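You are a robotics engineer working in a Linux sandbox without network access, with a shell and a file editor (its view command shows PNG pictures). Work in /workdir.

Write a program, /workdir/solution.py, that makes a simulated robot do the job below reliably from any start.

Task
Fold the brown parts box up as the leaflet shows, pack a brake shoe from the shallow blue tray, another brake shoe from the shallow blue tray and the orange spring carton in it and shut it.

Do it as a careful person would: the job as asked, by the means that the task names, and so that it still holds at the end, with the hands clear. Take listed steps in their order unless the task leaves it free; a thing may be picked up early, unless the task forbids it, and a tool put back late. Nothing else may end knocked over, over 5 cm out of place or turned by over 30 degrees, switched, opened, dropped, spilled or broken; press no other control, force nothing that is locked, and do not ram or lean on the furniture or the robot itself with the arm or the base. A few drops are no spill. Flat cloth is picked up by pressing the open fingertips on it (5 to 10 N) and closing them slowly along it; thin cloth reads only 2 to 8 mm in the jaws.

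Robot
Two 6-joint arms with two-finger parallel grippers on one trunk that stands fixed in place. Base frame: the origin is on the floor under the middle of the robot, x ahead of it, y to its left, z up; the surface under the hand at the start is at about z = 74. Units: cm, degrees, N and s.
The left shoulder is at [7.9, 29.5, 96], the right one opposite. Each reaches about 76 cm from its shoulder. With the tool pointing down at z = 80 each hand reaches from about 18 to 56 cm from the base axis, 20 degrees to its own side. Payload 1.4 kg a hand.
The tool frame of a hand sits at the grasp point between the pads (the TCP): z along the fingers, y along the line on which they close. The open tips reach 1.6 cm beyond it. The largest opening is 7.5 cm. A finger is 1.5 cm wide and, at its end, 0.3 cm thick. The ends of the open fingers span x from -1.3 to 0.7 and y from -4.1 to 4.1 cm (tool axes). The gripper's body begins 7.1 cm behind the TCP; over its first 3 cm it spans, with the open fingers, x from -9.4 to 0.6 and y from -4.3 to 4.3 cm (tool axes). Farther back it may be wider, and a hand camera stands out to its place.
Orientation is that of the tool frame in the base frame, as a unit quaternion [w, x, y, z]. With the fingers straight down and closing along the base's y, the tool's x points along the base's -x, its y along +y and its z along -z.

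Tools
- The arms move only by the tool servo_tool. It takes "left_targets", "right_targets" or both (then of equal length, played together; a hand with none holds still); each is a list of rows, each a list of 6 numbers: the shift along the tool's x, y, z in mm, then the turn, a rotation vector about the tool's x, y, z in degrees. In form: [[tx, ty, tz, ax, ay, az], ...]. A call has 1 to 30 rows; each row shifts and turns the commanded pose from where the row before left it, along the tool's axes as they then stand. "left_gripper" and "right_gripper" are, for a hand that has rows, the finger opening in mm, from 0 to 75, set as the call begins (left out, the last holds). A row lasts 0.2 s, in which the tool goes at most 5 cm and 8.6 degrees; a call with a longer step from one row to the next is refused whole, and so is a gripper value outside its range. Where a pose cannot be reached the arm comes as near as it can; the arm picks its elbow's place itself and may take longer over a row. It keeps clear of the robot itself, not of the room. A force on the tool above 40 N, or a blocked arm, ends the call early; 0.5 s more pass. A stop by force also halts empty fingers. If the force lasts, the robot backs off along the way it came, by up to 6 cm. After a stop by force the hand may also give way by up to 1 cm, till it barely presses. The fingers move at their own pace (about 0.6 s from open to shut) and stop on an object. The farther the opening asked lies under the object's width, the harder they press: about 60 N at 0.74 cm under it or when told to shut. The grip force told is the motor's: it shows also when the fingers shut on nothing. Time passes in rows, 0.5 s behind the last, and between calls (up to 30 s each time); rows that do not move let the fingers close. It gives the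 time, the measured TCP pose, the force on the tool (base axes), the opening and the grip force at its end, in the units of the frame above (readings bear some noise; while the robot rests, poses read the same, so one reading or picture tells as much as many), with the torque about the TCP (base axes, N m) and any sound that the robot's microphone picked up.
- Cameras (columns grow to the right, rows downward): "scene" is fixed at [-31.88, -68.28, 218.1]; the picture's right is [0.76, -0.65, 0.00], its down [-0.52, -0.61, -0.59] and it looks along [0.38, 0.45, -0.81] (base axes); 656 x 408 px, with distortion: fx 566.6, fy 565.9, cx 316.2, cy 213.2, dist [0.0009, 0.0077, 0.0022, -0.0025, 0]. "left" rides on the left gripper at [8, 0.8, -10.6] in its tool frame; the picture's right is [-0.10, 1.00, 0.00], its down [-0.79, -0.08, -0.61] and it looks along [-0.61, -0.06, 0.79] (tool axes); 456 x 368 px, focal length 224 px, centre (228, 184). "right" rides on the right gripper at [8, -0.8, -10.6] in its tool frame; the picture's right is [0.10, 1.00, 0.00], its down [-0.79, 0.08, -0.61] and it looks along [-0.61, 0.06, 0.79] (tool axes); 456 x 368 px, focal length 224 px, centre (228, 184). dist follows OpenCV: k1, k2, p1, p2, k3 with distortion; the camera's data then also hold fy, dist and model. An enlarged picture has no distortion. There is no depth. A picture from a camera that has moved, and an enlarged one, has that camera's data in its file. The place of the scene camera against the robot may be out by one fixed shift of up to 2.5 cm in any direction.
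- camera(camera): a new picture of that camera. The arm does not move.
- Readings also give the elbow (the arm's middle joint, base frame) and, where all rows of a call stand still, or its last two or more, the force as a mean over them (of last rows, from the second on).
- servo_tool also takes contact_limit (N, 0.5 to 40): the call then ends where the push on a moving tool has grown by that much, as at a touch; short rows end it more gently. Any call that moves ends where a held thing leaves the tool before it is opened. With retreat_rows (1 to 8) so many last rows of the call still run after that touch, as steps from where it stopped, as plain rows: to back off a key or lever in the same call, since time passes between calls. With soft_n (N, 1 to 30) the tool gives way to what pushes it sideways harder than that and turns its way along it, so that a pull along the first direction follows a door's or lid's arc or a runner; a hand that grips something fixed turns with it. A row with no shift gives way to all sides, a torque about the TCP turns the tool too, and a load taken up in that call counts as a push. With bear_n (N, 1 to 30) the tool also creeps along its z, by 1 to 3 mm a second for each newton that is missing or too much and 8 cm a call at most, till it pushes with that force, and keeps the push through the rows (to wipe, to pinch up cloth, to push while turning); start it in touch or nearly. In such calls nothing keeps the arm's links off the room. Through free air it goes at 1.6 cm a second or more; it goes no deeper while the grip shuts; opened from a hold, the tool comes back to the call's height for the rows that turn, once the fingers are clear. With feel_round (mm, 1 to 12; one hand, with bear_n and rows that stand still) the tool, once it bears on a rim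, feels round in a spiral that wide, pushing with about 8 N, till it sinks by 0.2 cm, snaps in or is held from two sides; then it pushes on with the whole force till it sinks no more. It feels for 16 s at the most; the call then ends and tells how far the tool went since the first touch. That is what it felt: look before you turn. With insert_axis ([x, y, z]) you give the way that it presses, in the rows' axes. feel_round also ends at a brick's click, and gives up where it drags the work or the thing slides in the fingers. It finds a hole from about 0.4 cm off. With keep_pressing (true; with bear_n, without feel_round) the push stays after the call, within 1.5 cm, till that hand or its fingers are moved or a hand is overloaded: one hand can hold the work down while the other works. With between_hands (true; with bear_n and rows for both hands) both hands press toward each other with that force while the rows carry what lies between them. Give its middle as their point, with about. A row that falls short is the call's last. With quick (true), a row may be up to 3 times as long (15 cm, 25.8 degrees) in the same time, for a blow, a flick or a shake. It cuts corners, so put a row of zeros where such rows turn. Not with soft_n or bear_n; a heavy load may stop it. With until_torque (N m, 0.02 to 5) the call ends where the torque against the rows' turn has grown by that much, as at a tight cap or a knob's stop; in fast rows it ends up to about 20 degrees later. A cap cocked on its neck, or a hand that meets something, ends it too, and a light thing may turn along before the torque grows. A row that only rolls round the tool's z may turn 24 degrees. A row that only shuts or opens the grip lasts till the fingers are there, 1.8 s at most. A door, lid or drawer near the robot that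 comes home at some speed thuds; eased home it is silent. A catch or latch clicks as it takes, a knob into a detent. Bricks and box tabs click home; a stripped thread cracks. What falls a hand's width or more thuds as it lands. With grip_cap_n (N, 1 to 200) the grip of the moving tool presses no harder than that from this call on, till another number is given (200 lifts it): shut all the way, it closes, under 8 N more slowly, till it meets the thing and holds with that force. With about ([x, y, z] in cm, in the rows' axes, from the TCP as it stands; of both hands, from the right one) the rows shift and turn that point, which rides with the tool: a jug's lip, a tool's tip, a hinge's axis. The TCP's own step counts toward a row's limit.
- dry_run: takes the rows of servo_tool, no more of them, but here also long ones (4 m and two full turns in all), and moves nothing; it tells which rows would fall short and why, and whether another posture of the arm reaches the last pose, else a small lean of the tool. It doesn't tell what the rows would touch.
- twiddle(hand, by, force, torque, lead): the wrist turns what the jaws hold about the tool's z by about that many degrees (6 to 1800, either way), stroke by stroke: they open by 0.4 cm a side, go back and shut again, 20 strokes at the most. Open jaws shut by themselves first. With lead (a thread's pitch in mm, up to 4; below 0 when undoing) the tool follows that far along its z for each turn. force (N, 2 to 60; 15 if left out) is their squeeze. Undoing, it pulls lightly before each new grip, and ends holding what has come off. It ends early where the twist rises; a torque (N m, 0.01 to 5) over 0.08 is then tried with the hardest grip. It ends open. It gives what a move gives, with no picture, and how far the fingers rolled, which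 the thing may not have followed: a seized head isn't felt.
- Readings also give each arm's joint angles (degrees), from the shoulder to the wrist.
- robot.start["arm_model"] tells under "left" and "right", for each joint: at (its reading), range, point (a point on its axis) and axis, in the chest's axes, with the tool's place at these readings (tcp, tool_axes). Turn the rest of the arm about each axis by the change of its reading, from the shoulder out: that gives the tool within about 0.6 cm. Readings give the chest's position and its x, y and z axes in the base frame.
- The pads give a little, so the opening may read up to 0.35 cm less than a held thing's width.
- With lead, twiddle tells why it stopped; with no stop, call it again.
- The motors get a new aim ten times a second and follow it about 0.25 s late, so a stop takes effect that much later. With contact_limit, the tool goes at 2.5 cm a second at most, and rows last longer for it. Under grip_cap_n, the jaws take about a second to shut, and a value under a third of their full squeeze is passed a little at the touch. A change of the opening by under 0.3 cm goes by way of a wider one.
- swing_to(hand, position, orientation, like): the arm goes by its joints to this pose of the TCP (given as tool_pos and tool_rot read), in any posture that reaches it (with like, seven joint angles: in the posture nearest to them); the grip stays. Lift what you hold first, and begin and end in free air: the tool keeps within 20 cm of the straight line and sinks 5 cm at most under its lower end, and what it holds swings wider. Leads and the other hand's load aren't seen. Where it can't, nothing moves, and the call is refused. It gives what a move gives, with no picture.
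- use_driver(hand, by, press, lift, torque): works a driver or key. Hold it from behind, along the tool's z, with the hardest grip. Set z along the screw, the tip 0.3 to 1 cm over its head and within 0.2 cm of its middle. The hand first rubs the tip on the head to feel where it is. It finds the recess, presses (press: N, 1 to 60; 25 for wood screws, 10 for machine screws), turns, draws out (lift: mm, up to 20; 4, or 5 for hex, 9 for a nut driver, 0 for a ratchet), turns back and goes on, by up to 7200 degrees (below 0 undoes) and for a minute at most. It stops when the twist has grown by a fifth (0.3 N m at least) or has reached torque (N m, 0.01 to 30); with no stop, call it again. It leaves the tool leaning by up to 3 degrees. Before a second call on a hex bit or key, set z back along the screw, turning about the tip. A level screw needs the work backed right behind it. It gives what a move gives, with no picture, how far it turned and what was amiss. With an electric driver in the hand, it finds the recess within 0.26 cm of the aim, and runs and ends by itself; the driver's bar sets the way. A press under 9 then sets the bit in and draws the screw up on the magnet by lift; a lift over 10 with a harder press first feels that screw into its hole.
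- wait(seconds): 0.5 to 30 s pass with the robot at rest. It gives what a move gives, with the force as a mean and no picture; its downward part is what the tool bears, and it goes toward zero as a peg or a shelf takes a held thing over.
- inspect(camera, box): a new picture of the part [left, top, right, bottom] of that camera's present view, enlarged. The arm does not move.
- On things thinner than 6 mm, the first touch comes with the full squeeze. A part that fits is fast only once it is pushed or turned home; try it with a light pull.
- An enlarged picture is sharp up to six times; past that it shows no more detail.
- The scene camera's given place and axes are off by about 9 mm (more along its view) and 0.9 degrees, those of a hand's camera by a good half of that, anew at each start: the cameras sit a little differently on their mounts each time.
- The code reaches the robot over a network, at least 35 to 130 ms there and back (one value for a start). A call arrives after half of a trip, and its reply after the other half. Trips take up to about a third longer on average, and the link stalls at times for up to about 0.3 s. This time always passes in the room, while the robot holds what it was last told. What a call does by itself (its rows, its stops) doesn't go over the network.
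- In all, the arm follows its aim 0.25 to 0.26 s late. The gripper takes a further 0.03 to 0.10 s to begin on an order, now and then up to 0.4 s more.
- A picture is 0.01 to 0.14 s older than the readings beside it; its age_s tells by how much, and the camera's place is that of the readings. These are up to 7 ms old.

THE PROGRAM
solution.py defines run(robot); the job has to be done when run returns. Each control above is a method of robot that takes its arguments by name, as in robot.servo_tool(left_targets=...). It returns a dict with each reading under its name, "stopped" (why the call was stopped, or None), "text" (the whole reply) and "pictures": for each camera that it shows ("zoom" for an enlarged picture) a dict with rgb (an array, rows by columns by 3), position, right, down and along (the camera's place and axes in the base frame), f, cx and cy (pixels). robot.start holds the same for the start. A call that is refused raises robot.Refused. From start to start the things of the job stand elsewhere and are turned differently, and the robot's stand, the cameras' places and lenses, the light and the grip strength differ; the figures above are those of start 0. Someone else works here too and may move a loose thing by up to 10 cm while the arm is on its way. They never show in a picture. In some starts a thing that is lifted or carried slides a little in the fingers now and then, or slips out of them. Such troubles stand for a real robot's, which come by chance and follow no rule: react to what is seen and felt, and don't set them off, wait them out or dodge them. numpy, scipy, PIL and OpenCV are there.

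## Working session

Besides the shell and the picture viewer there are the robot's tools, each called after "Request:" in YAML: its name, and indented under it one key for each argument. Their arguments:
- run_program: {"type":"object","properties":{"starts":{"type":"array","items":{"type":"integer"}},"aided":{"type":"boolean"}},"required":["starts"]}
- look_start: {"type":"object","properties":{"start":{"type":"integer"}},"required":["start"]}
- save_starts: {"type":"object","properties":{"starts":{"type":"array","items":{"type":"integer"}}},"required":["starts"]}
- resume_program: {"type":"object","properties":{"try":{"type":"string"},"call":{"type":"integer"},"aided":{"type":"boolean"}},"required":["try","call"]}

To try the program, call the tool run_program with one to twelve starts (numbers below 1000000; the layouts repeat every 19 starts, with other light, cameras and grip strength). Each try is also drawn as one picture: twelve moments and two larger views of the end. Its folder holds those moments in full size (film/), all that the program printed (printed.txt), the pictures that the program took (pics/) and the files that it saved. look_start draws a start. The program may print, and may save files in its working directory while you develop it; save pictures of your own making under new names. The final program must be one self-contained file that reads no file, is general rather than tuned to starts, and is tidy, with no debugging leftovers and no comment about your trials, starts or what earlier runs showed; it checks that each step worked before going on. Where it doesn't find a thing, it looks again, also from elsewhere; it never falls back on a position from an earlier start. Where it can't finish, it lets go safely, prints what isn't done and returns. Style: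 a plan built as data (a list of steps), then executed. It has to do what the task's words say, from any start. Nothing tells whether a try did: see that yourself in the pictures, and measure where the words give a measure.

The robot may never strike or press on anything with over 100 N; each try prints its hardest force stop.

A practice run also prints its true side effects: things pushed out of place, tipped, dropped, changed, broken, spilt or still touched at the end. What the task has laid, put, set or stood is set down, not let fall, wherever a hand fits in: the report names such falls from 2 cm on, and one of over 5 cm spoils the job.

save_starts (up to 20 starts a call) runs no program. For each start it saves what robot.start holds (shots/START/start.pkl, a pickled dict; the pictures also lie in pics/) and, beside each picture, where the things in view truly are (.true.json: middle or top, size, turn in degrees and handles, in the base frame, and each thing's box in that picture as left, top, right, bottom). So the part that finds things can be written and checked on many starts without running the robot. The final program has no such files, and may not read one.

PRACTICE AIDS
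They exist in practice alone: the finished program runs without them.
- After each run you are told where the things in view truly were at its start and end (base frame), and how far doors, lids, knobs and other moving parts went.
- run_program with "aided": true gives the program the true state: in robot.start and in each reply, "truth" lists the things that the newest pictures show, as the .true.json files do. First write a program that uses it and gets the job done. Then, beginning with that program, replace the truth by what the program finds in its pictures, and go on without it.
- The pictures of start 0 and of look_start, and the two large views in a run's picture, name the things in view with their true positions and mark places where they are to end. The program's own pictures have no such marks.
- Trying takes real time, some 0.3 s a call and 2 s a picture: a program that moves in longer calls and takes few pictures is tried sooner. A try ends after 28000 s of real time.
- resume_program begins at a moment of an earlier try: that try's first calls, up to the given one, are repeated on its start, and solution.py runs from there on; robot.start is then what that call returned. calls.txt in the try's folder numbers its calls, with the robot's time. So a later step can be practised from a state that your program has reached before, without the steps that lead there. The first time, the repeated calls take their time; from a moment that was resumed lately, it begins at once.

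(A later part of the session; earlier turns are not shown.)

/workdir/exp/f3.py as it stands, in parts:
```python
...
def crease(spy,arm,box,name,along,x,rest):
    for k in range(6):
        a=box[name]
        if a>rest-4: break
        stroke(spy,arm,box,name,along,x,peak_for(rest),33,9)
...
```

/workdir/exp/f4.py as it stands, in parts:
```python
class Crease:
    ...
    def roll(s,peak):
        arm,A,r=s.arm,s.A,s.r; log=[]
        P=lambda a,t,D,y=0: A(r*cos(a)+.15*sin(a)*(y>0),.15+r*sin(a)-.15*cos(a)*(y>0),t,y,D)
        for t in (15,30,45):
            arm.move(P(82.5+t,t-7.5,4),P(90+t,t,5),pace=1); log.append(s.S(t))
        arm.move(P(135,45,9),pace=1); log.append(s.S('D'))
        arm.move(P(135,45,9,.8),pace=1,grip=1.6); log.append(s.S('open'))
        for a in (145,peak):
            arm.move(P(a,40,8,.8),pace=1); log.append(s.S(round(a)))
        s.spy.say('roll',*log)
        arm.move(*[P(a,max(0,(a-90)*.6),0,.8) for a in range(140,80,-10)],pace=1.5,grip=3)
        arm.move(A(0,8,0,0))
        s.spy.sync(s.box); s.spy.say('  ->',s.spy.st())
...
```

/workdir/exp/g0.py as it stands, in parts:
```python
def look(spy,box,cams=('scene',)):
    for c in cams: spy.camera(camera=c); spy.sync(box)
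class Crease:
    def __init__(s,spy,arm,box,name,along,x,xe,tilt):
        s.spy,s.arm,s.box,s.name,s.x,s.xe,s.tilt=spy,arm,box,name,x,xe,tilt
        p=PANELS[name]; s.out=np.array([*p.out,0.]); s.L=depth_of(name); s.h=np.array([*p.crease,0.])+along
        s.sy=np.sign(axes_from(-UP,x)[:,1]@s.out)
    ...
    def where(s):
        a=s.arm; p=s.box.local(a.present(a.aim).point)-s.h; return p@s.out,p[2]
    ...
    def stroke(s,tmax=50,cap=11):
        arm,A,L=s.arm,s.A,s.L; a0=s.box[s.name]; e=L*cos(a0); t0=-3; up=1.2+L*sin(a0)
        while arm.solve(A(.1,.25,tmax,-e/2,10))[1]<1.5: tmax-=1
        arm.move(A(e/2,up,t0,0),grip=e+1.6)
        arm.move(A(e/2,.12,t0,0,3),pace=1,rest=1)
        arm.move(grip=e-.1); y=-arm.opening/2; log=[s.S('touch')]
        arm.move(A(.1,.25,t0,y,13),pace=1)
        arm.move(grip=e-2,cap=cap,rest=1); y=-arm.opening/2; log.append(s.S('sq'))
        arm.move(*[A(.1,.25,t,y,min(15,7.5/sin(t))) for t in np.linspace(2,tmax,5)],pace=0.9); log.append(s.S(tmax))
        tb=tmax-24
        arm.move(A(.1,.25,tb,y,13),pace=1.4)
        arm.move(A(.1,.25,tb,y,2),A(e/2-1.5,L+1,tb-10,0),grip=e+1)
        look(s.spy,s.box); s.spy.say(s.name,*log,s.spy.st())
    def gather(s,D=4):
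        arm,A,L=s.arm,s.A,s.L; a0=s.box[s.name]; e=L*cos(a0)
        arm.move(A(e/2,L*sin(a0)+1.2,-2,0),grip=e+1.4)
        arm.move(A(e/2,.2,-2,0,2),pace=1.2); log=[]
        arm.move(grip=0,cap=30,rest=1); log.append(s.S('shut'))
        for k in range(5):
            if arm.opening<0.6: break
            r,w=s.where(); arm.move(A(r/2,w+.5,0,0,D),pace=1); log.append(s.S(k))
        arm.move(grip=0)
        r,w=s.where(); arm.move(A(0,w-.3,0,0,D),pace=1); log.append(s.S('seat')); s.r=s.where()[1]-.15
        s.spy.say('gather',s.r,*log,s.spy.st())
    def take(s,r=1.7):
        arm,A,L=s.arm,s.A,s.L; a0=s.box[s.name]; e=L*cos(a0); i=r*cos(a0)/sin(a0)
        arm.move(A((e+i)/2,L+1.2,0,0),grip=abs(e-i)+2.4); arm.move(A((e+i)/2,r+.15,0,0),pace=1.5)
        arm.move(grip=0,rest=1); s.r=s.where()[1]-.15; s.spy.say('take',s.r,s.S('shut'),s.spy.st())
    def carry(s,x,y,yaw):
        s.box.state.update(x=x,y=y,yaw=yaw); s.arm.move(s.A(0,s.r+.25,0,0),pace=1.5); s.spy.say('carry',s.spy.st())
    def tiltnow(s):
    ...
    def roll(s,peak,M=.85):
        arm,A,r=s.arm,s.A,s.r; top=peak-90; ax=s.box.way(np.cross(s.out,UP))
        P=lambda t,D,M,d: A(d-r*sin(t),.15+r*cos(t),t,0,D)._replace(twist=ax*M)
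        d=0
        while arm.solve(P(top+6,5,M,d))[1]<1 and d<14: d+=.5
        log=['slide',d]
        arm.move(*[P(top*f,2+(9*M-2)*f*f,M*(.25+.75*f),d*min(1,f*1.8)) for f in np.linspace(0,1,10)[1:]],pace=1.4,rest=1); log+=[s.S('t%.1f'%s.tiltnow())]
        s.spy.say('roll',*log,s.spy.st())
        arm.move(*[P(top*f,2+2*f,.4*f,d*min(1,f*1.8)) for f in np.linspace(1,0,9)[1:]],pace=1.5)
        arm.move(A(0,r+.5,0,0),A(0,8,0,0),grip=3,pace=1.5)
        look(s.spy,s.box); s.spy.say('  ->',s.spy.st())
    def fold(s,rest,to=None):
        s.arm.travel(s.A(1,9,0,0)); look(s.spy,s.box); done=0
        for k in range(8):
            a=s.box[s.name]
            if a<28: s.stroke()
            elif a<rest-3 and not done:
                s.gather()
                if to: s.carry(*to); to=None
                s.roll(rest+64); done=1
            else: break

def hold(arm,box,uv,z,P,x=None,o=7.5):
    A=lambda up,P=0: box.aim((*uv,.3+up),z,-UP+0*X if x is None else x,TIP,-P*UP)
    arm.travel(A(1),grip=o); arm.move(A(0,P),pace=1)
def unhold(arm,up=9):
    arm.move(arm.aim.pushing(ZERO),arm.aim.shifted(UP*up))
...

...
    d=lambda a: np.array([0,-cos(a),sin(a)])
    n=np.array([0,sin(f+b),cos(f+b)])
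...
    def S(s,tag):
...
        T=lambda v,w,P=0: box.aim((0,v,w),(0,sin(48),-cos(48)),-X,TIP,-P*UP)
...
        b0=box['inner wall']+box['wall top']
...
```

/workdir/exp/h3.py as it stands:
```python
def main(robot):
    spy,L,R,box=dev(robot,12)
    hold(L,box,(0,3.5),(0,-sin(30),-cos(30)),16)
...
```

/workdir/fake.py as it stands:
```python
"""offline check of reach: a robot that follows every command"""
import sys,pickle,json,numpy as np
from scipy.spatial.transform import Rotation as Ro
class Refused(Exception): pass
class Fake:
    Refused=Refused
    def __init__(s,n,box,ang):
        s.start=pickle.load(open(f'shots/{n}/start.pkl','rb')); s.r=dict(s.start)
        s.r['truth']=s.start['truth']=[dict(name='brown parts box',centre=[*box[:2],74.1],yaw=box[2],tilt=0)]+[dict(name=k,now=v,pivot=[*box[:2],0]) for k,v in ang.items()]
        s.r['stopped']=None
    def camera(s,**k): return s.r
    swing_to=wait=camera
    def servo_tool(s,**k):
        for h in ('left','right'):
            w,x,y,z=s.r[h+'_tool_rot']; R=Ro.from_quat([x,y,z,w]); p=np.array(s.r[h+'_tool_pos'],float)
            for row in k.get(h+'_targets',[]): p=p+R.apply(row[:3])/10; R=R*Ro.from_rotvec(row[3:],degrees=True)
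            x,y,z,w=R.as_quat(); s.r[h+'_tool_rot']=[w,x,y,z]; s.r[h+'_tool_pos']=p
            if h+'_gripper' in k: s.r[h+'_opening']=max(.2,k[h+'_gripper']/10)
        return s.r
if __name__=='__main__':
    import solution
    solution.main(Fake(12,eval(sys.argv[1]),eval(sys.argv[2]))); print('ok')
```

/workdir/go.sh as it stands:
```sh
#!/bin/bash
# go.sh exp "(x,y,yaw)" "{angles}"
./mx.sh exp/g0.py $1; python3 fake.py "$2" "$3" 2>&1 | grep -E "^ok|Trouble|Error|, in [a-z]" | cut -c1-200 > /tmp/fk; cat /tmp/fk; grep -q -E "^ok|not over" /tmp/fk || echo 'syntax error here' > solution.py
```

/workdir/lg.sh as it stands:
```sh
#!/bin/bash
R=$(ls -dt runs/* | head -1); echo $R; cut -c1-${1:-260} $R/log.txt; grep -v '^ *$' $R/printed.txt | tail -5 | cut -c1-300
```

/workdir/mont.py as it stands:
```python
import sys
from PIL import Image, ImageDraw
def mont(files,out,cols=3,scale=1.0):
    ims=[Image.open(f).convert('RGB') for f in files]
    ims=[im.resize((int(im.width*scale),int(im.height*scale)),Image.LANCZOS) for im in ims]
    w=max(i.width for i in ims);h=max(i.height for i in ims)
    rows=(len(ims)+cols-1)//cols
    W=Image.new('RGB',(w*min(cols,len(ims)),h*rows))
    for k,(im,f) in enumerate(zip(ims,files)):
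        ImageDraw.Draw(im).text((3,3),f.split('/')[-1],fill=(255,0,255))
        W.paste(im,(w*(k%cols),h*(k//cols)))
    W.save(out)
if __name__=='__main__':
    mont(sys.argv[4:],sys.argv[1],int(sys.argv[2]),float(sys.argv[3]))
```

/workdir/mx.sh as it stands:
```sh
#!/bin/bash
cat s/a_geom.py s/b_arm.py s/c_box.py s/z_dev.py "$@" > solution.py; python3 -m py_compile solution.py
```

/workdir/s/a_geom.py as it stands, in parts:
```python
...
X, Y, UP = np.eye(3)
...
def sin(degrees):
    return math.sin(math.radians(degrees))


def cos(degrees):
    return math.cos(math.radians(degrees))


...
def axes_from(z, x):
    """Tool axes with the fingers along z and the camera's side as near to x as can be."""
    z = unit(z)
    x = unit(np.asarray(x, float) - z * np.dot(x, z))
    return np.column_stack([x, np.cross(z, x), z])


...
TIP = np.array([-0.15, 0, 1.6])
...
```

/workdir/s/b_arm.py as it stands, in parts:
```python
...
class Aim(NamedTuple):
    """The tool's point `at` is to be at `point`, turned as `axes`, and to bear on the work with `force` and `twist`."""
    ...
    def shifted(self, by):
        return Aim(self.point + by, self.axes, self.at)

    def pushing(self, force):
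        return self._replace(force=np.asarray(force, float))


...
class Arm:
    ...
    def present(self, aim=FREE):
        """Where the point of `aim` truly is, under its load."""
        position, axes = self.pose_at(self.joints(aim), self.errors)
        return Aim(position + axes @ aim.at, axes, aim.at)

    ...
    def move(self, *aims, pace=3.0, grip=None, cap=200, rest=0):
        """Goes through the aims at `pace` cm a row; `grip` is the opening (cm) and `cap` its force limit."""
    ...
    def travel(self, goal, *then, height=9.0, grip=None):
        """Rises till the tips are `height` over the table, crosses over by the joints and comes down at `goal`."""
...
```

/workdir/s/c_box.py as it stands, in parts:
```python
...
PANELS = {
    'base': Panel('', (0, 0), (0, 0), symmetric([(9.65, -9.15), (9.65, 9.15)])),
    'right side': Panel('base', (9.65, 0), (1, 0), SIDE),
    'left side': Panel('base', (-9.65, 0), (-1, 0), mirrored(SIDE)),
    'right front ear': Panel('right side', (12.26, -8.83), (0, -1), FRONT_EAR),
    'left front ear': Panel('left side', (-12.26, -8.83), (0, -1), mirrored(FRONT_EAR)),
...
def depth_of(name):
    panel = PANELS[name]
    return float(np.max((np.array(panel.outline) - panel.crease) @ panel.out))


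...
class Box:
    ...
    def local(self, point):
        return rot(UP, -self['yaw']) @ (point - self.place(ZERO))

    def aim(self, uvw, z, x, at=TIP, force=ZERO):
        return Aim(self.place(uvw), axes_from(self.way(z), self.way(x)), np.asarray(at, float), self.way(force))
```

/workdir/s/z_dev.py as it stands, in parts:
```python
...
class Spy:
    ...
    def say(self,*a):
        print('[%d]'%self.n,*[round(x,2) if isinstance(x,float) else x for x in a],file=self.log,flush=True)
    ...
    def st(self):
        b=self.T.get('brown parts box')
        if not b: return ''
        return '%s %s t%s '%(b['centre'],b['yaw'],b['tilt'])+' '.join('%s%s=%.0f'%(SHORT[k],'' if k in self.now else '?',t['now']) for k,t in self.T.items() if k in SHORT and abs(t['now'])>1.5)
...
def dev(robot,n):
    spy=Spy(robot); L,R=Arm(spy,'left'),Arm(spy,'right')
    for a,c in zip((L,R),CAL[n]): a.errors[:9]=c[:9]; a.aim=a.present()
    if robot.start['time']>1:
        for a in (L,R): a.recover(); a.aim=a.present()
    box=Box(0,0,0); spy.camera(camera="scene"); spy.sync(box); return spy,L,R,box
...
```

```bash
cd /workdir && ./lg.sh 200 | sed 's/[rl]be?*=[0-9]* *//g'
```

```text
runs/054_start12
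[11] left front ear grip 0.22 [40.3, 21.5, 74.1] 2.0 t0 lfe=73 LS=86 RS=83 IW=15 rfe=74
[12]   peak 0.22 [41.1, 21.1, 74.1] 12.0 t0 lfe=142 LS=87 RS=83 IW=15 rfe=74
[15]   -> [40.8, 21.3, 74.1] 10.0 t0 lfe=80 LS=80 RS=83 IW=15 rfe=74
[22] right front ear grip 0.24 [40.8, 21.3, 74.2] 10.0 t0 lfe=80 LS=80 RS=84 IW=14 rfe=72
[23]   peak 0.19 [41.3, 21.1, 74.9] 8.0 t3 lfe=80 BW=-2 LS=80 RS=87 IW=15 rfe=153
[26]   -> [41.2, 21.2, 74.2] 9.0 t0 lfe=80 LS=80 RS=82 IW=15 rfe=84
[30] CHECKPOINT
[34] low [-0.14 -0.    0.13] 0.0 [41.2, 21.2, 74.1] 9.0 t0 lfe=80 LS=80 RS=82 IW=15 rfe=84
[35] under [ 0.08 -0.3  -0.06] 0.0 [41.2, 21.2, 74.1] 9.0 t0 lfe=80 LS=80 RS=82 IW=17 rfe=84
[37] 30 [0.04 0.31 0.08] 0.0 [41.2, 21.2, 74.1] 9.0 t0 lfe=80 LS=80 RS=82 FW=28 WT=7 IW=30 rfe=84
[38] 90 [-0.2   0.38  0.01] 0.0 [41.2, 21.2, 74.1] 9.0 t0 lfe=91 LS=80 RS=81 FW=91 WT=8 IW=34 rfe=91
[39] over [-0.06 -0.4   0.3 ] 0.0 [41.2, 21.2, 74.1] 9.0 t0 lfe=93 LS=80 RS=81 FW=91 WT=13 IW=90 rfe=94
[41] free [-0.01  0.04  0.03] 0.0 [41.2, 21.2, 74.1] 9.0 t0 lfe=80 LS=81 RS=81 FW=48 WT=5 IW=48 rfe=84
[44] up [-0.02 -0.72 -0.73] 5.47 [41.2, 21.2, 74.1] 9.0 t0 lfe=92 LS=80 RS=81 FW=91 WT=12 IW=83 rfe=92
[45] 90 [ 0.07 -0.96 -0.23] 5.46 [41.2, 21.2, 74.1] 9.0 t0 lfe=92 LS=80 RS=81 FW=91 WT=13 IW=94 rfe=92
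[46] 120 [ 0.07 -0.77  1.22] 5.47 [41.2, 21.2, 74.1] 9.0 t0 lfe=91 LS=81 RS=81 FW=91 WT=14 IW=99 rfe=92
[48] pinch [ 0.21 -0.1   1.14] 1.66 [41.2, 21.2, 74.1] 9.0 t0 lfe=90 LS=83 RS=83 FW=90 WT=12 IW=117 rfe=90
[51] end [0.04 0.03 0.23] 4.02 [41.2, 21.2, 74.1] 9.0 t0 lfe=83 LS=84 RS=84 FW=51 WT=5 IW=66 rfe=84
```

```bash
cd /workdir && python3 - <<'E'
g=open('exp/g0.py').read()
i=g.index("def on_wall(")
g=g[:i]+'''def on_wall(f,b,s,beta=12):
    d=lambda a: np.array([0,-cos(a),sin(a)])
    n=np.array([0,sin(f+b),cos(f+b)])
    return np.array([0,-9.15,.15])+5.11*d(f)+.67*d(f+min(beta,b/2))+s*d(f+b)-.15*n, n
class Front:
    def __init__(s,spy,L,R,box): s.spy,s.L,s.R,s.box=spy,L,R,box
    def W(s,f,b,r,t,N,y=0,down=0,beta=12):
        p,n=on_wall(f,b,r,beta); return s.box.aim(p,(.42*(y>0),sin(t),-cos(t)),-X,(.4 if y else -.15,y,1.6),n*N-UP*down)
    def S(s,tag):
        R,box=s.R,s.box; s.spy.say(tag,box.local(R.present(R.aim).point),box.local(R.present(R.aim).point)-box.local(R.aim.point),R.opening,s.spy.st())
    def lift(s):
        R,box,W=s.R,s.box,s.W
        T=lambda v,w,P=0: box.aim((0,v,w),(0,sin(48),-cos(48)),-X,TIP,-P*UP)
        R.travel(T(-22,1.5),grip=0); R.move(T(-21,.55),T(-18.5,.55),pace=.8)
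        b0=box['inner wall']+box['wall top']
        R.move(*[W(f,b0+5+f/5,3.6,50,3) for f in (5,15,30)],*[W(f,b0+5+f/5,3.6,50,4) for f in (45,60,75,90)],pace=1.1); s.S(90)
        R.move(W(70,b0+12,3.6,50,2),W(45,b0,3.6,50,0),W(25,b0,3.6,50,0),pace=1.5); look(s.spy,box); s.S('free')
    def over(s,r=4.2):
        R,box,W=s.R,s.box,s.W
        f0=box['front wall']; b0=box['inner wall']+box['wall top']; y=2.75
        R.move(W(f0-14,b0,r,40,0,y)); R.move(grip=5.3)
        R.move(W(f0,b0,r,40,0,y),W((f0+92)/2,b0+10,r,35,2.5,y),W(92,b0+20,r,30,4,y),W(92,65,r,25,7,y),pace=1); s.S('up')
        R.move(W(92,90,r,15,9,y),pace=1); s.S(90)
    def down(s,r=4.2,beta=12):
        R,box,W=s.R,s.box,s.W; y=2.75
        for b,P in ((105,12),(120,16),(130,20)): R.move(W(92,b,r,8,0,y,P,beta),pace=1); s.S(P)
    def pinch(s):
        R=s.R; R.move(grip=0,rest=2); s.S('pinch')
        p=R.present(); R.move(p,pace=1); s.S('eased'); R.move(p,p.shifted(UP*6),grip=4,pace=1); look(s.spy,s.box); s.S('end')
'''
open('exp/g0.py','w').write(g)
open('exp/h3.py','w').write('''def main(robot):
    spy,L,R,box=dev(robot,12)
    hold(L,box,(0,3.5),(0,-sin(30),-cos(30)),16)
    F=Front(spy,L,R,box); F.lift(); F.over(); F.down(); F.pinch(); unhold(L); look(spy,box,('scene','right','left'))
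''')
E
./go.sh exp/h3.py "(41.2,21.2,9)" "{'left side':85,'right side':85,'inner wall':15,'front wall':48}" | tail -3
```

```text
ok
```

Request:
resume_program:
  try: "053_start12"
  call: 172
  aided: true

```text
start 12: the program ran to its end; ended at 387 s after 29 calls; force stops 0; side effects: none; picture: runs/055_start12/film.png
truly, at the start (base frame, cm): brown parts box middle [33.1, 17.9, 74.1], turned -4.0 degrees; brake shoe middle [37.2, -21.4, 75.4], turned 109.0 degrees; brown parts box inside top [33.1, 18.1, 74.3], turned -4.0 degrees; brake shoe middle [46.3, -18.7, 75.4], turned 102.0 degrees; orange spring carton middle [55.4, -16.1, 75.4], turned 102.0 degrees; green t-shirt middle [35.5, -53.3, 79.3], its own corners (two of the hem, then the upper outer ends) [[42.1, -52.4, 74.6], [40.9, -49.8, 74.5], [44.2, -53.5, 74.5], [37.7, -42.7, 79.8]], the middle of its top edge [32.3, -49.6, 84.7], 11% lying open; brown parts box front wall middle [32.4, 6.2, 74.1], turned to -0.0 degrees (shut 90.0, open 0.0); large white tub middle [48.5, -54.0, 78.2], turned -90.0 degrees; brown parts box wall top middle [32.2, 3.3, 74.1], turned to -0.0 degrees (shut 90.0, open 0.0); brown parts box inner wall middle [32.0, 0.5, 74.1], turned to -0.0 degrees (shut 90.0, open 0.0); brown parts box left side middle [20.9, 18.7, 74.1], turned to 0.0 degrees (shut 90.0, open 0.0); brown parts box right front ear middle [44.5, 5.4, 74.1], turned to -0.0 degrees (shut 90.0, open 0.0); brown parts box right side middle [45.3, 17.1, 74.1], turned to 0.0 degrees (shut 90.0, open 0.0); brown parts box back wall middle [33.9, 29.6, 74.1], turned to -0.0 degrees (shut 90.0, open 0.0); red t-shirt middle [59.3, -53.4, 79.3], its own corners (two of the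 hem, then the upper outer ends) [[58.4, -46.9, 74.6], [55.8, -48.1, 74.5], [59.5, -44.8, 74.5], [48.7, -51.3, 79.8]], the middle of its top edge [55.6, -56.7, 84.7], 11% lying open; brown parts box left back ear middle [21.7, 30.4, 74.1], turned to 0.0 degrees (shut 90.0, open 0.0)
truly, at the end (base frame, cm): brown parts box middle [40.3, 21.5, 74.1], turned 2.0 degrees; brake shoe middle [37.2, -21.4, 75.4], turned 109.0 degrees; brown parts box inside top [40.3, 21.6, 74.3], turned 2.0 degrees; brake shoe middle [46.3, -18.7, 75.4], turned 102.0 degrees; orange spring carton middle [55.4, -16.1, 75.4], turned 102.0 degrees; brown parts box inner wall middle [40.8, 9.9, 80.8], turned to 64.8 degrees (shut 90.0, open 0.0); brown parts box wall top middle [40.8, 8.8, 78.4], turned to 5.1 degrees (shut 90.0, open 0.0); brown parts box front wall middle [40.8, 10.7, 76.1], turned to 50.3 degrees (shut 90.0, open 0.0); brown parts box left front ear middle [33.7, 12.0, 77.0], turned to 82.7 degrees (shut 90.0, open 0.0); brown parts box right front ear middle [47.7, 12.5, 77.0], turned to 82.1 degrees (shut 90.0, open 0.0); brown parts box right back ear middle [47.1, 31.2, 77.0], turned to 76.4 degrees (shut 90.0, open 0.0); brown parts box left back ear middle [32.8, 30.7, 77.0], turned to 74.8 degrees (shut 90.0, open 0.0); brown parts box back wall middle [39.8, 33.2, 74.2], turned to 0.1 degrees (shut 90.0, open 0.0); brown parts box left side middle [30.4, 21.1, 76.7], turned to 84.4 degrees (shut 90.0, open 0.0); brown parts box right side middle [50.2, 21.9, 76.7], turned to 83.8 degrees (shut 90.0, open 0.0); brown parts box lid middle [39.4, 44.4, 74.2], turned to -0.1 degrees (shut 90.0, open 0.0)
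truly, parts that move: brown parts box front wall turns from 90 (shut) to 0 (open) degrees: -0 at the start, -0 to 90.9 on the way, 50.3 at the end; brown parts box wall top turns from 90 (shut) to 0 (open) degrees: -0 at the start, -0.6 to 17.9 on the way, 5.1 at the end; brown parts box inner wall turns from 90 (shut) to 0 (open) degrees: -0 at the start, -0 to 118.7 on the way, 64.8 at the end; brown parts box left side turns from 90 (shut) to 0 (open) degrees: 0 at the start, 0 to 85.7 on the way, 84.4 at the end; brown parts box right front ear turns from 90 (shut) to 0 (open) degrees: -0 at the start, -0 to 92.1 on the way, 82.1 at the end; brown parts box right side turns from 90 (shut) to 0 (open) degrees: 0 at the start, 0 to 84.2 on the way, 83.8 at the end; brown parts box back wall turns from 90 (shut) to 0 (open) degrees: -0 at the start, -0 to 0.1 on the way, 0.1 at the end; brown parts box left back ear turns from 90 (shut) to 0 (open) degrees: 0 at the start, 0 to 74.8 on the way, 74.8 at the end
```

```bash
cd /workdir && ./lg.sh 200 | sed 's/[rl]be?*=[0-9]* *//g'
```

```text
runs/055_start12
[12] 90 [-0.   -6.63  8.9 ] [-0.    0.31  0.05] 0.0 [40.3, 21.5, 74.1] 2.0 t0 lfe=92 LS=78 RS=77 FW=91 WT=8 IW=33 rfe=92
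[14] free [ -0.06 -17.16   4.93] [-0.06  0.06  0.09] 0.0 [40.3, 21.5, 74.1] 2.0 t0 lfe=74 LS=78 RS=77 FW=44 IW=21 rfe=74
[17] up [-0.22 -5.42  7.88] [-0.22 -0.42  0.19] 5.27 [40.3, 21.5, 74.1] 2.0 t0 lfe=92 LS=76 RS=76 FW=91 WT=8 IW=56 rfe=92
[18] 90 [-0.14 -5.13  6.64] [-0.14 -0.52  0.73] 5.33 [40.3, 21.5, 74.1] 2.0 t0 lfe=90 LS=77 RS=77 FW=90 WT=6 IW=78 rfe=90
[19] 12 [-0.17 -4.94  5.92] [-0.17 -0.19  1.1 ] 5.29 [40.3, 21.5, 74.1] 2.0 t0 lfe=91 LS=78 RS=78 FW=91 WT=7 IW=86 rfe=91
[20] 16 [-0.17 -5.01  5.46] [-0.17  0.16  1.65] 5.31 [40.3, 21.5, 74.1] 2.0 t0 lfe=91 LS=79 RS=79 FW=91 WT=8 IW=92 rfe=91
[21] 20 [ 0.13 -5.15  5.25] [0.13 0.44 2.04] 5.31 [40.3, 21.5, 74.1] 2.0 t0 lfe=91 LS=80 RS=80 FW=91 WT=10 IW=96 rfe=91
[22] pinch [ 0.12 -5.37  4.93] [0.12 0.22 1.72] 2.25 [40.3, 21.5, 74.1] 2.0 t0 lfe=90 LS=83 RS=83 FW=90 WT=13 IW=114 rfe=90
[23] eased [ 0.47 -8.46  4.6 ] [0.35 0.38 0.78] 1.81 [40.3, 21.5, 74.1] 2.0 t0 lfe=90 LS=84 RS=84 FW=90 WT=18 IW=119 rfe=90
[25] end [ 0.15 -9.02  9.66] [ 0.02 -0.17 -0.16] 3.95 [40.3, 21.5, 74.1] 2.0 t0 lfe=83 LS=84 RS=84 FW=50 WT=5 IW=65 rfe=82
```

```bash
cd /workdir && cat >> exp/g0.py <<'E'
def nudge(spy,arm,box,name):
    su=np.sign(PANELS[name].crease[0]); e=4*cos(box[name])
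    A=lambda e,up: box.aim((su*(9.65+e),3+up*.5,2.8+up),(su*.05,-.45,-1),-Y)
    arm.travel(A(e,3.5),A(e,0),grip=3.5,height=7); arm.move(grip=0,cap=40,rest=1); arm.move(A(0,0)); spy.say('nudge',spy.st())
    arm.move(A(0,0),A(0,4),grip=2.5,pace=1); spy.say('  ->',spy.st())
E
cat > exp/h3.py <<'E'
def main(robot):
    spy,L,R,box=dev(robot,12)
    hold(L,box,(0,3.5),(0,-sin(30),-cos(30)),16)
    F=Front(spy,L,R,box); F.lift(); F.over(); unhold(L,7)
    nudge(spy,L,box,'right side'); nudge(spy,L,box,'left side')
    F.down(beta=60); F.pinch(); unhold(L,4); look(spy,box,('scene','right','left'))
E
./go.sh exp/h3.py "(40.3,21.5,2)" "{'left side':85,'right side':85,'inner wall':15,'front wall':48}" | tail -3
```

```text
ok
```

Request:
resume_program:
  try: "053_start12"
  call: 172
  aided: true

```text
start 12: the program ran to its end; ended at 408 s after 38 calls; force stops 0; side effects: kit box roll is still touched; kit box inner is still touched; picture: runs/056_start12/film.png
truly, at the start (base frame, cm): brown parts box middle [33.1, 17.9, 74.1], turned -4.0 degrees; brake shoe middle [37.2, -21.4, 75.4], turned 109.0 degrees; brown parts box inside top [33.1, 18.1, 74.3], turned -4.0 degrees; brake shoe middle [46.3, -18.7, 75.4], turned 102.0 degrees; orange spring carton middle [55.4, -16.1, 75.4], turned 102.0 degrees; green t-shirt middle [35.5, -53.3, 79.3], its own corners (two of the hem, then the upper outer ends) [[42.1, -52.4, 74.6], [40.9, -49.8, 74.5], [44.2, -53.5, 74.5], [37.7, -42.7, 79.8]], the middle of its top edge [32.3, -49.6, 84.7], 11% lying open; brown parts box front wall middle [32.4, 6.2, 74.1], turned to -0.0 degrees (shut 90.0, open 0.0); large white tub middle [48.5, -54.0, 78.2], turned -90.0 degrees; brown parts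 box wall top middle [32.2, 3.3, 74.1], turned to -0.0 degrees (shut 90.0, open 0.0); brown parts box inner wall middle [32.0, 0.5, 74.1], turned to -0.0 degrees (shut 90.0, open 0.0); brown parts box left side middle [20.9, 18.7, 74.1], turned to 0.0 degrees (shut 90.0, open 0.0); brown parts box right front ear middle [44.5, 5.4, 74.1], turned to -0.0 degrees (shut 90.0, open 0.0); brown parts box right side middle [45.3, 17.1, 74.1], turned to 0.0 degrees (shut 90.0, open 0.0); brown parts box back wall middle [33.9, 29.6, 74.1], turned to -0.0 degrees (shut 90.0, open 0.0); red t-shirt middle [59.3, -53.4, 79.3], its own corners (two of the hem, then the upper outer ends) [[58.4, -46.9, 74.6], [55.8, -48.1, 74.5], [59.5, -44.8, 74.5], [48.7, -51.3, 79.8]], the middle of its top edge [55.6, -56.7, 84.7], 11% lying open; brown parts box left back ear middle [21.7, 30.4, 74.1], turned to 0.0 degrees (shut 90.0, open 0.0)
truly, at the end (base frame, cm): brown parts box middle [39.5, 19.4, 77.3], turned 2.0 degrees; brake shoe middle [37.2, -21.4, 75.4], turned 109.0 degrees; brown parts box inside top [39.5, 19.6, 77.4], turned 2.0 degrees; brake shoe middle [46.3, -18.7, 75.4], turned 102.0 degrees; orange spring carton middle [55.4, -16.1, 75.4], turned 102.0 degrees; brown parts box front wall middle [39.8, 9.8, 81.8], turned to 61.3 degrees (shut 90.0, open 0.0); brown parts box wall top middle [39.8, 9.0, 84.6], turned to 1.5 degrees (shut 90.0, open 0.0); brown parts box inner wall middle [39.8, 11.2, 86.1], turned to 76.9 degrees (shut 90.0, open 0.0); brown parts box left front ear middle [32.9, 11.0, 82.0], turned to 85.9 degrees (shut 90.0, open 0.0); brown parts box left back ear middle [32.0, 29.3, 77.7], turned to 70.4 degrees (shut 90.0, open 0.0); brown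 parts box left side middle [29.6, 19.6, 79.8], turned to 86.3 degrees (shut 90.0, open 0.0); brown parts box right side middle [49.3, 20.3, 79.7], turned to 84.3 degrees (shut 90.0, open 0.0); brown parts box back wall middle [39.1, 30.8, 74.9], turned to 6.3 degrees (shut 90.0, open 0.0); brown parts box right back ear middle [46.3, 29.6, 77.8], turned to 75.2 degrees (shut 90.0, open 0.0); brown parts box left lid wing middle [27.5, 42.0, 74.4], turned to 0.5 degrees (shut 90.0, open 0.0); brown parts box lid middle [38.7, 42.0, 74.4], turned to 5.7 degrees (shut 90.0, open 0.0)
truly, parts that move: brown parts box front wall turns from 90 (shut) to 0 (open) degrees: -0 at the start, -0 to 91 on the way, 61.3 at the end; brown parts box wall top turns from 90 (shut) to 0 (open) degrees: -0 at the start, -1 to 8.9 on the way, 1.5 at the end; brown parts box inner wall turns from 90 (shut) to 0 (open) degrees: -0 at the start, -0 to 120.4 on the way, 76.9 at the end; brown parts box left side turns from 90 (shut) to 0 (open) degrees: 0 at the start, 0 to 92 on the way, 86.3 at the end; brown parts box right front ear turns from 90 (shut) to 0 (open) degrees: -0 at the start, -0 to 92.2 on the way, 84.9 at the end; brown parts box right side turns from 90 (shut) to 0 (open) degrees: 0 at the start, 0 to 92 on the way, 84.3 at the end; brown parts box back wall turns from 90 (shut) to 0 (open) degrees: -0 at the start, -0 to 6.5 on the way, 6.3 at the end; brown parts box left back ear turns from 90 (shut) to 0 (open) degrees: 0 at the start, 0 to 74.8 on the way, 70.4 at the end
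```

```bash
cd /workdir && ./lg.sh 200 | sed 's/[rl]be?*=[0-9]* *//g' | tail -n +4
```

```text
[17] up [-0.22 -5.55  7.89] [-0.22 -0.55  0.2 ] 5.28 [40.3, 21.5, 74.1] 2.0 t0 lfe=92 LS=76 RS=76 FW=91 WT=8 IW=55 rfe=92
[18] 90 [-0.15 -5.21  6.77] [-0.15 -0.61  0.86] 5.33 [40.3, 21.5, 74.1] 2.0 t0 lfe=90 LS=77 RS=77 FW=90 WT=6 IW=77 rfe=90
[22] nudge [40.5, 21.3, 74.1] 3.0 t0 lfe=90 LS=81 RS=92 FW=90 WT=9 IW=105 rfe=90
[23]   -> [40.5, 21.3, 74.1] 3.0 t0 lfe=90 LS=82 RS=87 FW=90 WT=9 IW=107 rfe=90
[26] nudge [40.3, 21.1, 74.1] 3.0 t0 lfe=90 LS=92 RS=87 FW=86 WT=8 IW=120 rfe=89
[27]   -> [40.3, 21.1, 74.1] 3.0 t0 lfe=89 LS=89 RS=87 FW=87 WT=8 IW=120 rfe=89
[28] 12 [-2.07 -7.39  0.64] [-2.07 -3.02 -3.92] 5.3 [39.7, 19.3, 74.1] 2.0 t0 lfe=88 LS=87 RS=85 FW=73 IW=75 rfe=87
[29] 16 [-1.99 -7.35  0.62] [-1.99 -2.61 -2.86] 5.31 [39.7, 19.3, 74.1] 2.0 t0 lfe=88 LS=87 RS=85 FW=72 IW=75 rfe=87
[30] 20 [-1.91 -7.54  0.62] [-1.91 -2.38 -2.25] 5.31 [39.7, 19.3, 74.1] 2.0 t0 lfe=88 LS=87 RS=85 FW=71 IW=76 rfe=87
[31] pinch [-1.91 -7.07  0.67] [-1.91 -1.91 -2.21] 4.11 [39.7, 19.3, 74.1] 2.0 t0 lfe=89 LS=87 RS=84 FW=81 IW=74 rfe=88
[32] eased [-1.54 -9.91  0.51] [0.17 0.42 0.41] 4.12 [39.7, 19.3, 74.2] 2.0 t0 lfe=89 LS=87 RS=84 FW=81 IW=74 rfe=88
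[34] end [-0.96 -8.25  5.63] [-0.14  0.02 -0.47] 4.08 [39.5, 19.4, 77.2] 2.0 t13 lfe=86 BW=6 LS=86 RS=84 FW=61 IW=77 rfe=85 LID=6
```

```bash
cd /workdir && cat > exp/h3.py <<'E'
def main(robot):
    spy,L,R,box=dev(robot,12)
    hold(L,box,(0,3.5),(0,-sin(30),-cos(30)),16)
    F=Front(spy,L,R,box); F.lift(); F.over(); unhold(L,7)
    nudge(spy,L,box,'right side'); F.S('n'); nudge(spy,L,box,'left side'); F.S('n')
    L.travel(box.aim((0,3,7),(0,-1,-.7),UP)); spy.camera(camera='left')
    p=R.present(R.aim); R.move(p.pushing(-7*UP)); F.S('7N')
    R.move(grip=0,cap=20,rest=2); F.S('pinch20'); spy.camera(camera='left')
    p=R.present(); R.aim=p.pushing(-7*UP); R.move(p.pushing(-14*UP)); F.S('14N')
    R.move(grip=0,rest=2); F.S('pinch'); spy.camera(camera='left')
    p=R.present(); R.move(p,pace=1); F.S('eased'); R.move(p,p.shifted(UP*6),grip=4,pace=1); look(spy,box,('left','scene')); F.S('end')
E
./go.sh exp/h3.py "(40.3,21.5,2)" "{'left side':85,'right side':85,'inner wall':15,'front wall':48}" | tail -3
```

```text
ok
```

Request:
resume_program:
  try: "053_start12"
  call: 172
  aided: true

```text
start 12: the program ran to its end; ended at 414 s after 39 calls; force stops 0; side effects: kit box inner is still touched; picture: runs/057_start12/film.png
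truly, at the start (base frame, cm): brown parts box middle [33.1, 17.9, 74.1], turned -4.0 degrees; brake shoe middle [37.2, -21.4, 75.4], turned 109.0 degrees; brown parts box inside top [33.1, 18.1, 74.3], turned -4.0 degrees; brake shoe middle [46.3, -18.7, 75.4], turned 102.0 degrees; orange spring carton middle [55.4, -16.1, 75.4], turned 102.0 degrees; green t-shirt middle [35.5, -53.3, 79.3], its own corners (two of the hem, then the upper outer ends) [[42.1, -52.4, 74.6], [40.9, -49.8, 74.5], [44.2, -53.5, 74.5], [37.7, -42.7, 79.8]], the middle of its top edge [32.3, -49.6, 84.7], 11% lying open; brown parts box front wall middle [32.4, 6.2, 74.1], turned to -0.0 degrees (shut 90.0, open 0.0); large white tub middle [48.5, -54.0, 78.2], turned -90.0 degrees; brown parts box wall top middle [32.2, 3.3, 74.1], turned to -0.0 degrees (shut 90.0, open 0.0); brown parts box inner wall middle [32.0, 0.5, 74.1], turned to -0.0 degrees (shut 90.0, open 0.0); brown parts box left side middle [20.9, 18.7, 74.1], turned to 0.0 degrees (shut 90.0, open 0.0); brown parts box right front ear middle [44.5, 5.4, 74.1], turned to -0.0 degrees (shut 90.0, open 0.0); brown parts box right side middle [45.3, 17.1, 74.1], turned to 0.0 degrees (shut 90.0, open 0.0); brown parts box back wall middle [33.9, 29.6, 74.1], turned to -0.0 degrees (shut 90.0, open 0.0); red t-shirt middle [59.3, -53.4, 79.3], its own corners (two of the hem, then the upper outer ends) [[58.4, -46.9, 74.6], [55.8, -48.1, 74.5], [59.5, -44.8, 74.5], [48.7, -51.3, 79.8]], the middle of its top edge [55.6, -56.7, 84.7], 11% lying open; brown parts box left back ear middle [21.7, 30.4, 74.1], turned to 0.0 degrees (shut 90.0, open 0.0)
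truly, at the end (base frame, cm): brown parts box middle [39.6, 22.9, 74.2], turned 1.0 degrees; brake shoe middle [37.2, -21.4, 75.4], turned 109.0 degrees; brown parts box inside top [39.6, 23.1, 74.4], turned 1.0 degrees; brake shoe middle [46.3, -18.7, 75.4], turned 102.0 degrees; orange spring carton middle [55.4, -16.1, 75.4], turned 102.0 degrees; brown parts box inner wall middle [39.9, 10.0, 81.3], turned to 33.0 degrees (shut 90.0, open 0.0); brown parts box wall top middle [39.9, 10.4, 78.6], turned to -0.4 degrees (shut 90.0, open 0.0); brown parts box front wall middle [39.9, 12.2, 76.3], turned to 51.8 degrees (shut 90.0, open 0.0); brown parts box left front ear middle [32.8, 13.5, 77.2], turned to 81.8 degrees (shut 90.0, open 0.0); brown parts box right back ear middle [46.7, 32.6, 77.1], turned to 75.5 degrees (shut 90.0, open 0.0); brown parts box right side middle [49.7, 23.2, 76.7], turned to 80.6 degrees (shut 90.0, open 0.0); brown parts box right front ear middle [47.1, 13.8, 77.3], turned to 80.1 degrees (shut 90.0, open 0.0); brown parts box back wall middle [39.3, 34.6, 74.1], turned to 0.4 degrees (shut 90.0, open 0.0); brown parts box left back ear middle [32.0, 32.7, 77.0], turned to 67.3 degrees (shut 90.0, open 0.0); brown parts box left side middle [29.6, 22.7, 76.8], turned to 82.9 degrees (shut 90.0, open 0.0); brown parts box lid middle [39.0, 45.8, 74.1], turned to -0.0 degrees (shut 90.0, open 0.0)
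truly, parts that move: brown parts box front wall turns from 90 (shut) to 0 (open) degrees: -0 at the start, -0 to 91 on the way, 51.8 at the end; brown parts box wall top turns from 90 (shut) to 0 (open) degrees: -0 at the start, -1.1 to 9 on the way, -0.4 at the end; brown parts box inner wall turns from 90 (shut) to 0 (open) degrees: -0 at the start, -0 to 120.3 on the way, 33 at the end; brown parts box left side turns from 90 (shut) to 0 (open) degrees: 0 at the start, 0 to 92 on the way, 82.9 at the end; brown parts box right front ear turns from 90 (shut) to 0 (open) degrees: -0 at the start, -0 to 92.2 on the way, 80.1 at the end; brown parts box right side turns from 90 (shut) to 0 (open) degrees: 0 at the start, 0 to 92 on the way, 80.6 at the end; brown parts box back wall turns from 90 (shut) to 0 (open) degrees: -0 at the start, -0 to 0.4 on the way, 0.4 at the end; brown parts box left back ear turns from 90 (shut) to 0 (open) degrees: 0 at the start, 0 to 74.8 on the way, 67.3 at the end
```

```bash
cd /workdir && ./lg.sh 200 | sed 's/[rl]be?*=[0-9]* *//g' | tail -n +6; R=$(ls -dt runs/* | head -1); python3 mont.py v/a.png 2 1 $(ls $R/pics/*left.png | tail -4)
```

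```text
[22] nudge [40.5, 21.3, 74.1] 3.0 t0 lfe=90 LS=81 RS=92 FW=90 WT=9 IW=106 rfe=90
[23]   -> [40.5, 21.2, 74.1] 3.0 t0 lfe=90 LS=82 RS=87 FW=90 WT=9 IW=107 rfe=90
[23] n [-0.13 -5.15  6.61] [-0.13 -0.54  0.7 ] 5.3 [40.5, 21.2, 74.1] 3.0 t0 lfe=90 LS=82 RS=87 FW=90 WT=9 IW=107 rfe=90
[26] nudge [40.2, 21.2, 74.2] 3.0 t0 lfe=90 LS=92 RS=87 FW=86 WT=8 IW=118 rfe=89
[27]   -> [40.2, 21.1, 74.1] 3.0 t0 lfe=89 LS=90 RS=87 FW=86 WT=8 IW=119 rfe=89
[27] n [-0.13 -5.15  6.61] [-0.13 -0.54  0.7 ] 5.3 [40.2, 21.1, 74.1] 3.0 t0 lfe=89 LS=90 RS=87 FW=86 WT=8 IW=119 rfe=89
[30] 7N [-2.05 -7.99  2.74] [-1.92 -2.84 -3.87] 5.27 [39.5, 20.5, 74.1] 1.0 t0 lfe=84 LS=86 RS=84 FW=52 IW=72 rfe=83
[31] pinch20 [-1.86 -7.51  3.58] [-1.73 -2.36 -3.03] 1.09 [39.7, 22.2, 74.1] 2.0 t0 lfe=85 LS=84 RS=82 FW=63 IW=35 rfe=84
[33] 14N [ -1.41 -10.37   3.25] [0.   0.05 0.08] 1.09 [39.7, 22.2, 74.1] 2.0 t0 lfe=85 LS=84 RS=82 FW=62 IW=35 rfe=84
[34] pinch [-1.48 -9.55  3.7 ] [-0.07  0.86  0.53] 0.43 [39.7, 22.2, 74.1] 2.0 t0 lfe=87 LS=83 RS=81 FW=74 IW=12 rfe=86
[36] eased [-1.52 -9.24  3.81] [0.15 0.62 0.51] 0.25 [39.7, 22.2, 74.2] 2.0 t0 lfe=88 LS=83 RS=81 FW=79 IW=5 rfe=87
[39] end [ -1.11 -11.33   9.02] [-0.29 -0.03 -0.29] 4.03 [39.6, 22.9, 74.2] 1.0 t0 lfe=82 LS=83 RS=81 FW=52 IW=33 rfe=80
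```

```bash
cd /workdir && cat > exp/h4.py <<'E'
def main(robot):
    spy,L,R,box=dev(robot,12)
    R.travel(Aim(np.array([25.,-35,92]),axes_from(-UP,-X))); look(spy,box)
    c=Crease(spy,L,box,'inner wall',0*X,-X,-X,54); L.travel(c.A(1,9,0,0)); c.stroke(); c.gather()
    P=lambda t,D: c.A(-c.r*sin(t),.15+c.r*cos(t),t,0,D)
    for t in (15,30): L.move(P(t,8)); spy.say(t,spy.st())
    L.move(P(0,0)); L.move(c.A(0,8,0,0),grip=3,pace=1.5); look(spy,box); spy.say(spy.st())
    c.take()
    for t in (20,40,60): L.move(P(t,10)); spy.say(t,spy.st())
    L.move(P(0,0)); L.move(c.A(0,8,0,0),grip=3,pace=1.5); look(spy,box); spy.say(spy.st())
'''
E
sed -i '$d' exp/h4.py; ./go.sh exp/h4.py "(40.3,21.5,2)" "{'left side':85,'right side':85,'inner wall':65}" | tail -3
```

```text
ok
```

Request:
resume_program:
  try: "036_start12"
  call: 85
  aided: true

```text
start 12: the program ran to its end; ended at 223 s after 38 calls; force stops 0; side effects: none; picture: runs/058_start12/film.png
truly, at the start (base frame, cm): brown parts box middle [33.1, 17.9, 74.1], turned -4.0 degrees; brake shoe middle [37.2, -21.4, 75.4], turned 109.0 degrees; brown parts box inside top [33.1, 18.1, 74.3], turned -4.0 degrees; brake shoe middle [46.3, -18.7, 75.4], turned 102.0 degrees; orange spring carton middle [55.4, -16.1, 75.4], turned 102.0 degrees; green t-shirt middle [35.5, -53.3, 79.3], its own corners (two of the hem, then the upper outer ends) [[42.1, -52.4, 74.6], [40.9, -49.8, 74.5], [44.2, -53.5, 74.5], [37.7, -42.7, 79.8]], the middle of its top edge [32.3, -49.6, 84.7], 11% lying open; brown parts box front wall middle [32.4, 6.2, 74.1], turned to -0.0 degrees (shut 90.0, open 0.0); large white tub middle [48.5, -54.0, 78.2], turned -90.0 degrees; brown parts box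 wall top middle [32.2, 3.3, 74.1], turned to -0.0 degrees (shut 90.0, open 0.0); brown parts box inner wall middle [32.0, 0.5, 74.1], turned to -0.0 degrees (shut 90.0, open 0.0); brown parts box left side middle [20.9, 18.7, 74.1], turned to 0.0 degrees (shut 90.0, open 0.0); brown parts box right front ear middle [44.5, 5.4, 74.1], turned to -0.0 degrees (shut 90.0, open 0.0); brown parts box right side middle [45.3, 17.1, 74.1], turned to 0.0 degrees (shut 90.0, open 0.0); brown parts box back wall middle [33.9, 29.6, 74.1], turned to -0.0 degrees (shut 90.0, open 0.0); red t-shirt middle [59.3, -53.4, 79.3], its own corners (two of the hem, then the upper outer ends) [[58.4, -46.9, 74.6], [55.8, -48.1, 74.5], [59.5, -44.8, 74.5], [48.7, -51.3, 79.8]], the middle of its top edge [55.6, -56.7, 84.7], 11% lying open; brown parts box left back ear middle [21.7, 30.4, 74.1], turned to 0.0 degrees (shut 90.0, open 0.0)
truly, at the end (base frame, cm): brown parts box middle [39.6, 22.0, 74.1], turned 6.0 degrees; brake shoe middle [37.2, -21.4, 75.4], turned 109.0 degrees; brown parts box inside top [39.6, 22.2, 74.3], turned 6.0 degrees; brake shoe middle [46.3, -18.7, 75.4], turned 102.0 degrees; orange spring carton middle [55.4, -16.1, 75.4], turned 102.0 degrees; brown parts box inner wall middle [41.1, 6.6, 76.6], turned to 75.8 degrees (shut 90.0, open 0.0); brown parts box wall top middle [41.1, 7.5, 74.2], turned to 1.3 degrees (shut 90.0, open 0.0); brown parts box front wall middle [40.8, 10.4, 74.2], turned to 0.0 degrees (shut 90.0, open 0.0); brown parts box left front ear middle [30.4, 9.3, 76.6], turned to -1.0 degrees (shut 90.0, open 0.0); brown parts box right front ear middle [51.1, 11.4, 76.6], turned to -0.7 degrees (shut 90.0, open 0.0); brown parts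 box left side middle [29.3, 21.0, 76.6], turned to 72.6 degrees (shut 90.0, open 0.0); brown parts box right side middle [50.0, 23.1, 76.6], turned to 73.8 degrees (shut 90.0, open 0.0); green t-shirt middle [35.5, -53.3, 79.3], its own corners (two of the hem, then the upper outer ends) [[42.1, -52.4, 74.6], [40.9, -49.8, 74.5], [44.2, -53.5, 74.5], [37.7, -42.7, 79.8]], the middle of its top edge [32.3, -49.6, 84.7], 11% lying open; shallow blue tray middle [46.3, -18.7, 74.5], turned 106.0 degrees; brown parts box back wall middle [38.5, 33.7, 74.1], turned to 0.0 degrees (shut 90.0, open 0.0); brown parts box left back ear middle [28.1, 32.7, 76.6], turned to -1.0 degrees (shut 90.0, open 0.0)
truly, parts that move: brown parts box front wall turns from 90 (shut) to 0 (open) degrees: -0 at the start, -0.2 to 1.3 on the way, 0 at the end; brown parts box wall top turns from 90 (shut) to 0 (open) degrees: -0 at the start, -0.8 to 7 on the way, 1.3 at the end; brown parts box inner wall turns from 90 (shut) to 0 (open) degrees: -0 at the start, -0 to 146 on the way, 75.8 at the end; brown parts box left side turns from 90 (shut) to 0 (open) degrees: 0 at the start, 0 to 72.9 on the way, 72.6 at the end; brown parts box right front ear turns from 90 (shut) to 0 (open) degrees: -0 at the start, -0.7 to -0 on the way, -0.7 at the end; brown parts box right side turns from 90 (shut) to 0 (open) degrees: 0 at the start, 0 to 74 on the way, 73.8 at the end; brown parts box back wall turns from 90 (shut) to 0 (open) degrees: -0 at the start, -0 to 0.1 on the way, 0 at the end; brown parts box left back ear turns from 90 (shut) to 0 (open) degrees: 0 at the start, -1 to 0 on the way, -1 at the end
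```

```bash
cd /workdir && ./lg.sh 260 | sed 's/[rl]be?*=[0-9]* *//g'
```

```text
runs/058_start12
[19] inner wall touch:20(o4.72,g3,F6,e-0.0,0.0) sq:20(o4.46,g10,F15,e-0.0,0.1) 50:67(o4.28,g10,F13,e-0.1,0.2) [40.2, 21.7, 74.2] 3.0 t0 IW=32 RS=74 LS=73
[24] gather 1.44 shut:77(o0.24,g30,F8,e-1.4,1.3) seat:84(o0.23,g58,F7,e0.3,0.4) [39.9, 21.2, 74.2] 4.0 t0 IW=84 WT=6 RS=74 LS=73
[25] 15 [40.0, 21.2, 74.2] 4.0 t0 IW=99 WT=6 RS=74 LS=73
[26] 30 [40.1, 21.3, 74.2] 3.0 t0 IW=114 WT=6 RS=74 LS=73
[29] [40.0, 22.2, 74.2] 4.0 t0 IW=57 RS=74 LS=73
[32] take 1.88 shut:84(o0.21,g59,F1,e-0.3,0.2) [39.6, 20.5, 74.2] 6.0 t0 IW=84 WT=5 RS=74 LS=73
[33] 20 [39.8, 20.7, 74.1] 5.0 t0 IW=107 WT=5 RS=74 LS=73
[34] 40 [39.8, 21.3, 74.2] 5.0 t0 IW=127 WT=5 RS=74 LS=73
[35] 60 [39.9, 21.5, 74.1] 4.0 t0 IW=146 WT=5 RS=74 LS=73
[38] [39.6, 22.0, 74.1] 6.0 t0 IW=76 RS=74 LS=73
```

```bash
cd /workdir
python3 - <<'E'
g=open('exp/g0.py').read()
i=g.index("    def take(s"); j=g.index("    def carry(s,")
g=g[:i]+'''    def take(s):
        arm,A,L=s.arm,s.A,s.L; a0=s.box[s.name]; r=np.interp(a0,(48,62),(1.1,1.7)); e=L*cos(a0); i=r*cos(a0)
        arm.move(A((e+i)/2,L+1.2,0,0),grip=abs(e-i)+2.4); arm.move(A((e+i)/2,r*sin(a0)+.2,0,0),pace=1.5)
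        arm.move(grip=0,rest=1); s.r=s.where()[1]-.15; s.spy.say('take',s.r,s.S('shut'))
'''+g[j:]
i=g.index("    def fold(s"); j=g.index("def hold(")
g=g[:i]+'''    def release(s):
        s.arm.move(s.A(0,s.r+.5,0,0),s.A(0,8,0,0),grip=3,pace=1.5); look(s.spy,s.box); s.spy.say('  ->',s.spy.st())
    def fold(s,peak,M=.85,to=None):
        s.arm.travel(s.A(1,9,0,0)); look(s.spy,s.box)
        for k in range(9):
            a=s.box[s.name]
            if a<28: s.stroke(); continue
            s.gather() if a<45 else s.take()
            if to: s.carry(*to)
            good=1.2<s.r<2.3 or peak<=120
            if peak>90: s.roll(peak if good else 118,M if good else .4)
            s.release()
            if good: break

'''+g[j:]
g=g.replace("""        arm.move(A(0,r+.5,0,0),A(0,8,0,0),grip=3,pace=1.5)
        look(s.spy,s.box); s.spy.say('  ->',s.spy.st())
    def release""","    def release")
g=g.replace("s.L=depth_of(name);","s.L=depth_of(name) if name!='wall top' else 5.51;")
g=g.replace("look(s.spy,s.box); s.spy.say(s.name,*log,s.spy.st())","look(s.spy,s.box); s.spy.say(s.name,*log,'->',s.box[s.name])").replace("s.spy.say('gather',s.r,*log,s.spy.st())","s.spy.say('gather',s.r,*log)").replace("; s.spy.say('carry',s.spy.st())","").replace("s.spy.say('roll',*log,s.spy.st())","s.spy.say('roll',*log)")
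open('exp/g0.py','w').write(g)
open('exp/h5.py','w').write('''def main(robot):
    spy,L,R,box=dev(robot,12)
    R.travel(Aim(np.array([25.,-35,92]),axes_from(-UP,-X))); look(spy,box)
    C=lambda n,along=0*Y,x=-Y: Crease(spy,L,box,n,along,x,-X,54)
    C('right side').fold(90,to=(39,22,0))
    C('left side').fold(153,to=(39,22,0))
    C('right side').fold(154,to=(39,22,0))
    C('left lid wing',1.5*Y).fold(156,.5,to=(39,22,0))
    C('right lid wing',1.5*Y).fold(156,.5,to=(37,22,0))
    spy.say('CHECKPOINT')
    C('wall top',x=-X).fold(135,.25,to=(37,22,0))
    spy.say('CHECKPOINT')
''')
E
./go.sh exp/h5.py "(33.1,17.9,-4)" "{'left side':85,'right side':85,'wall top':65,'left lid wing':60,'right lid wing':60}" | tail -5
```

```text
ok
```

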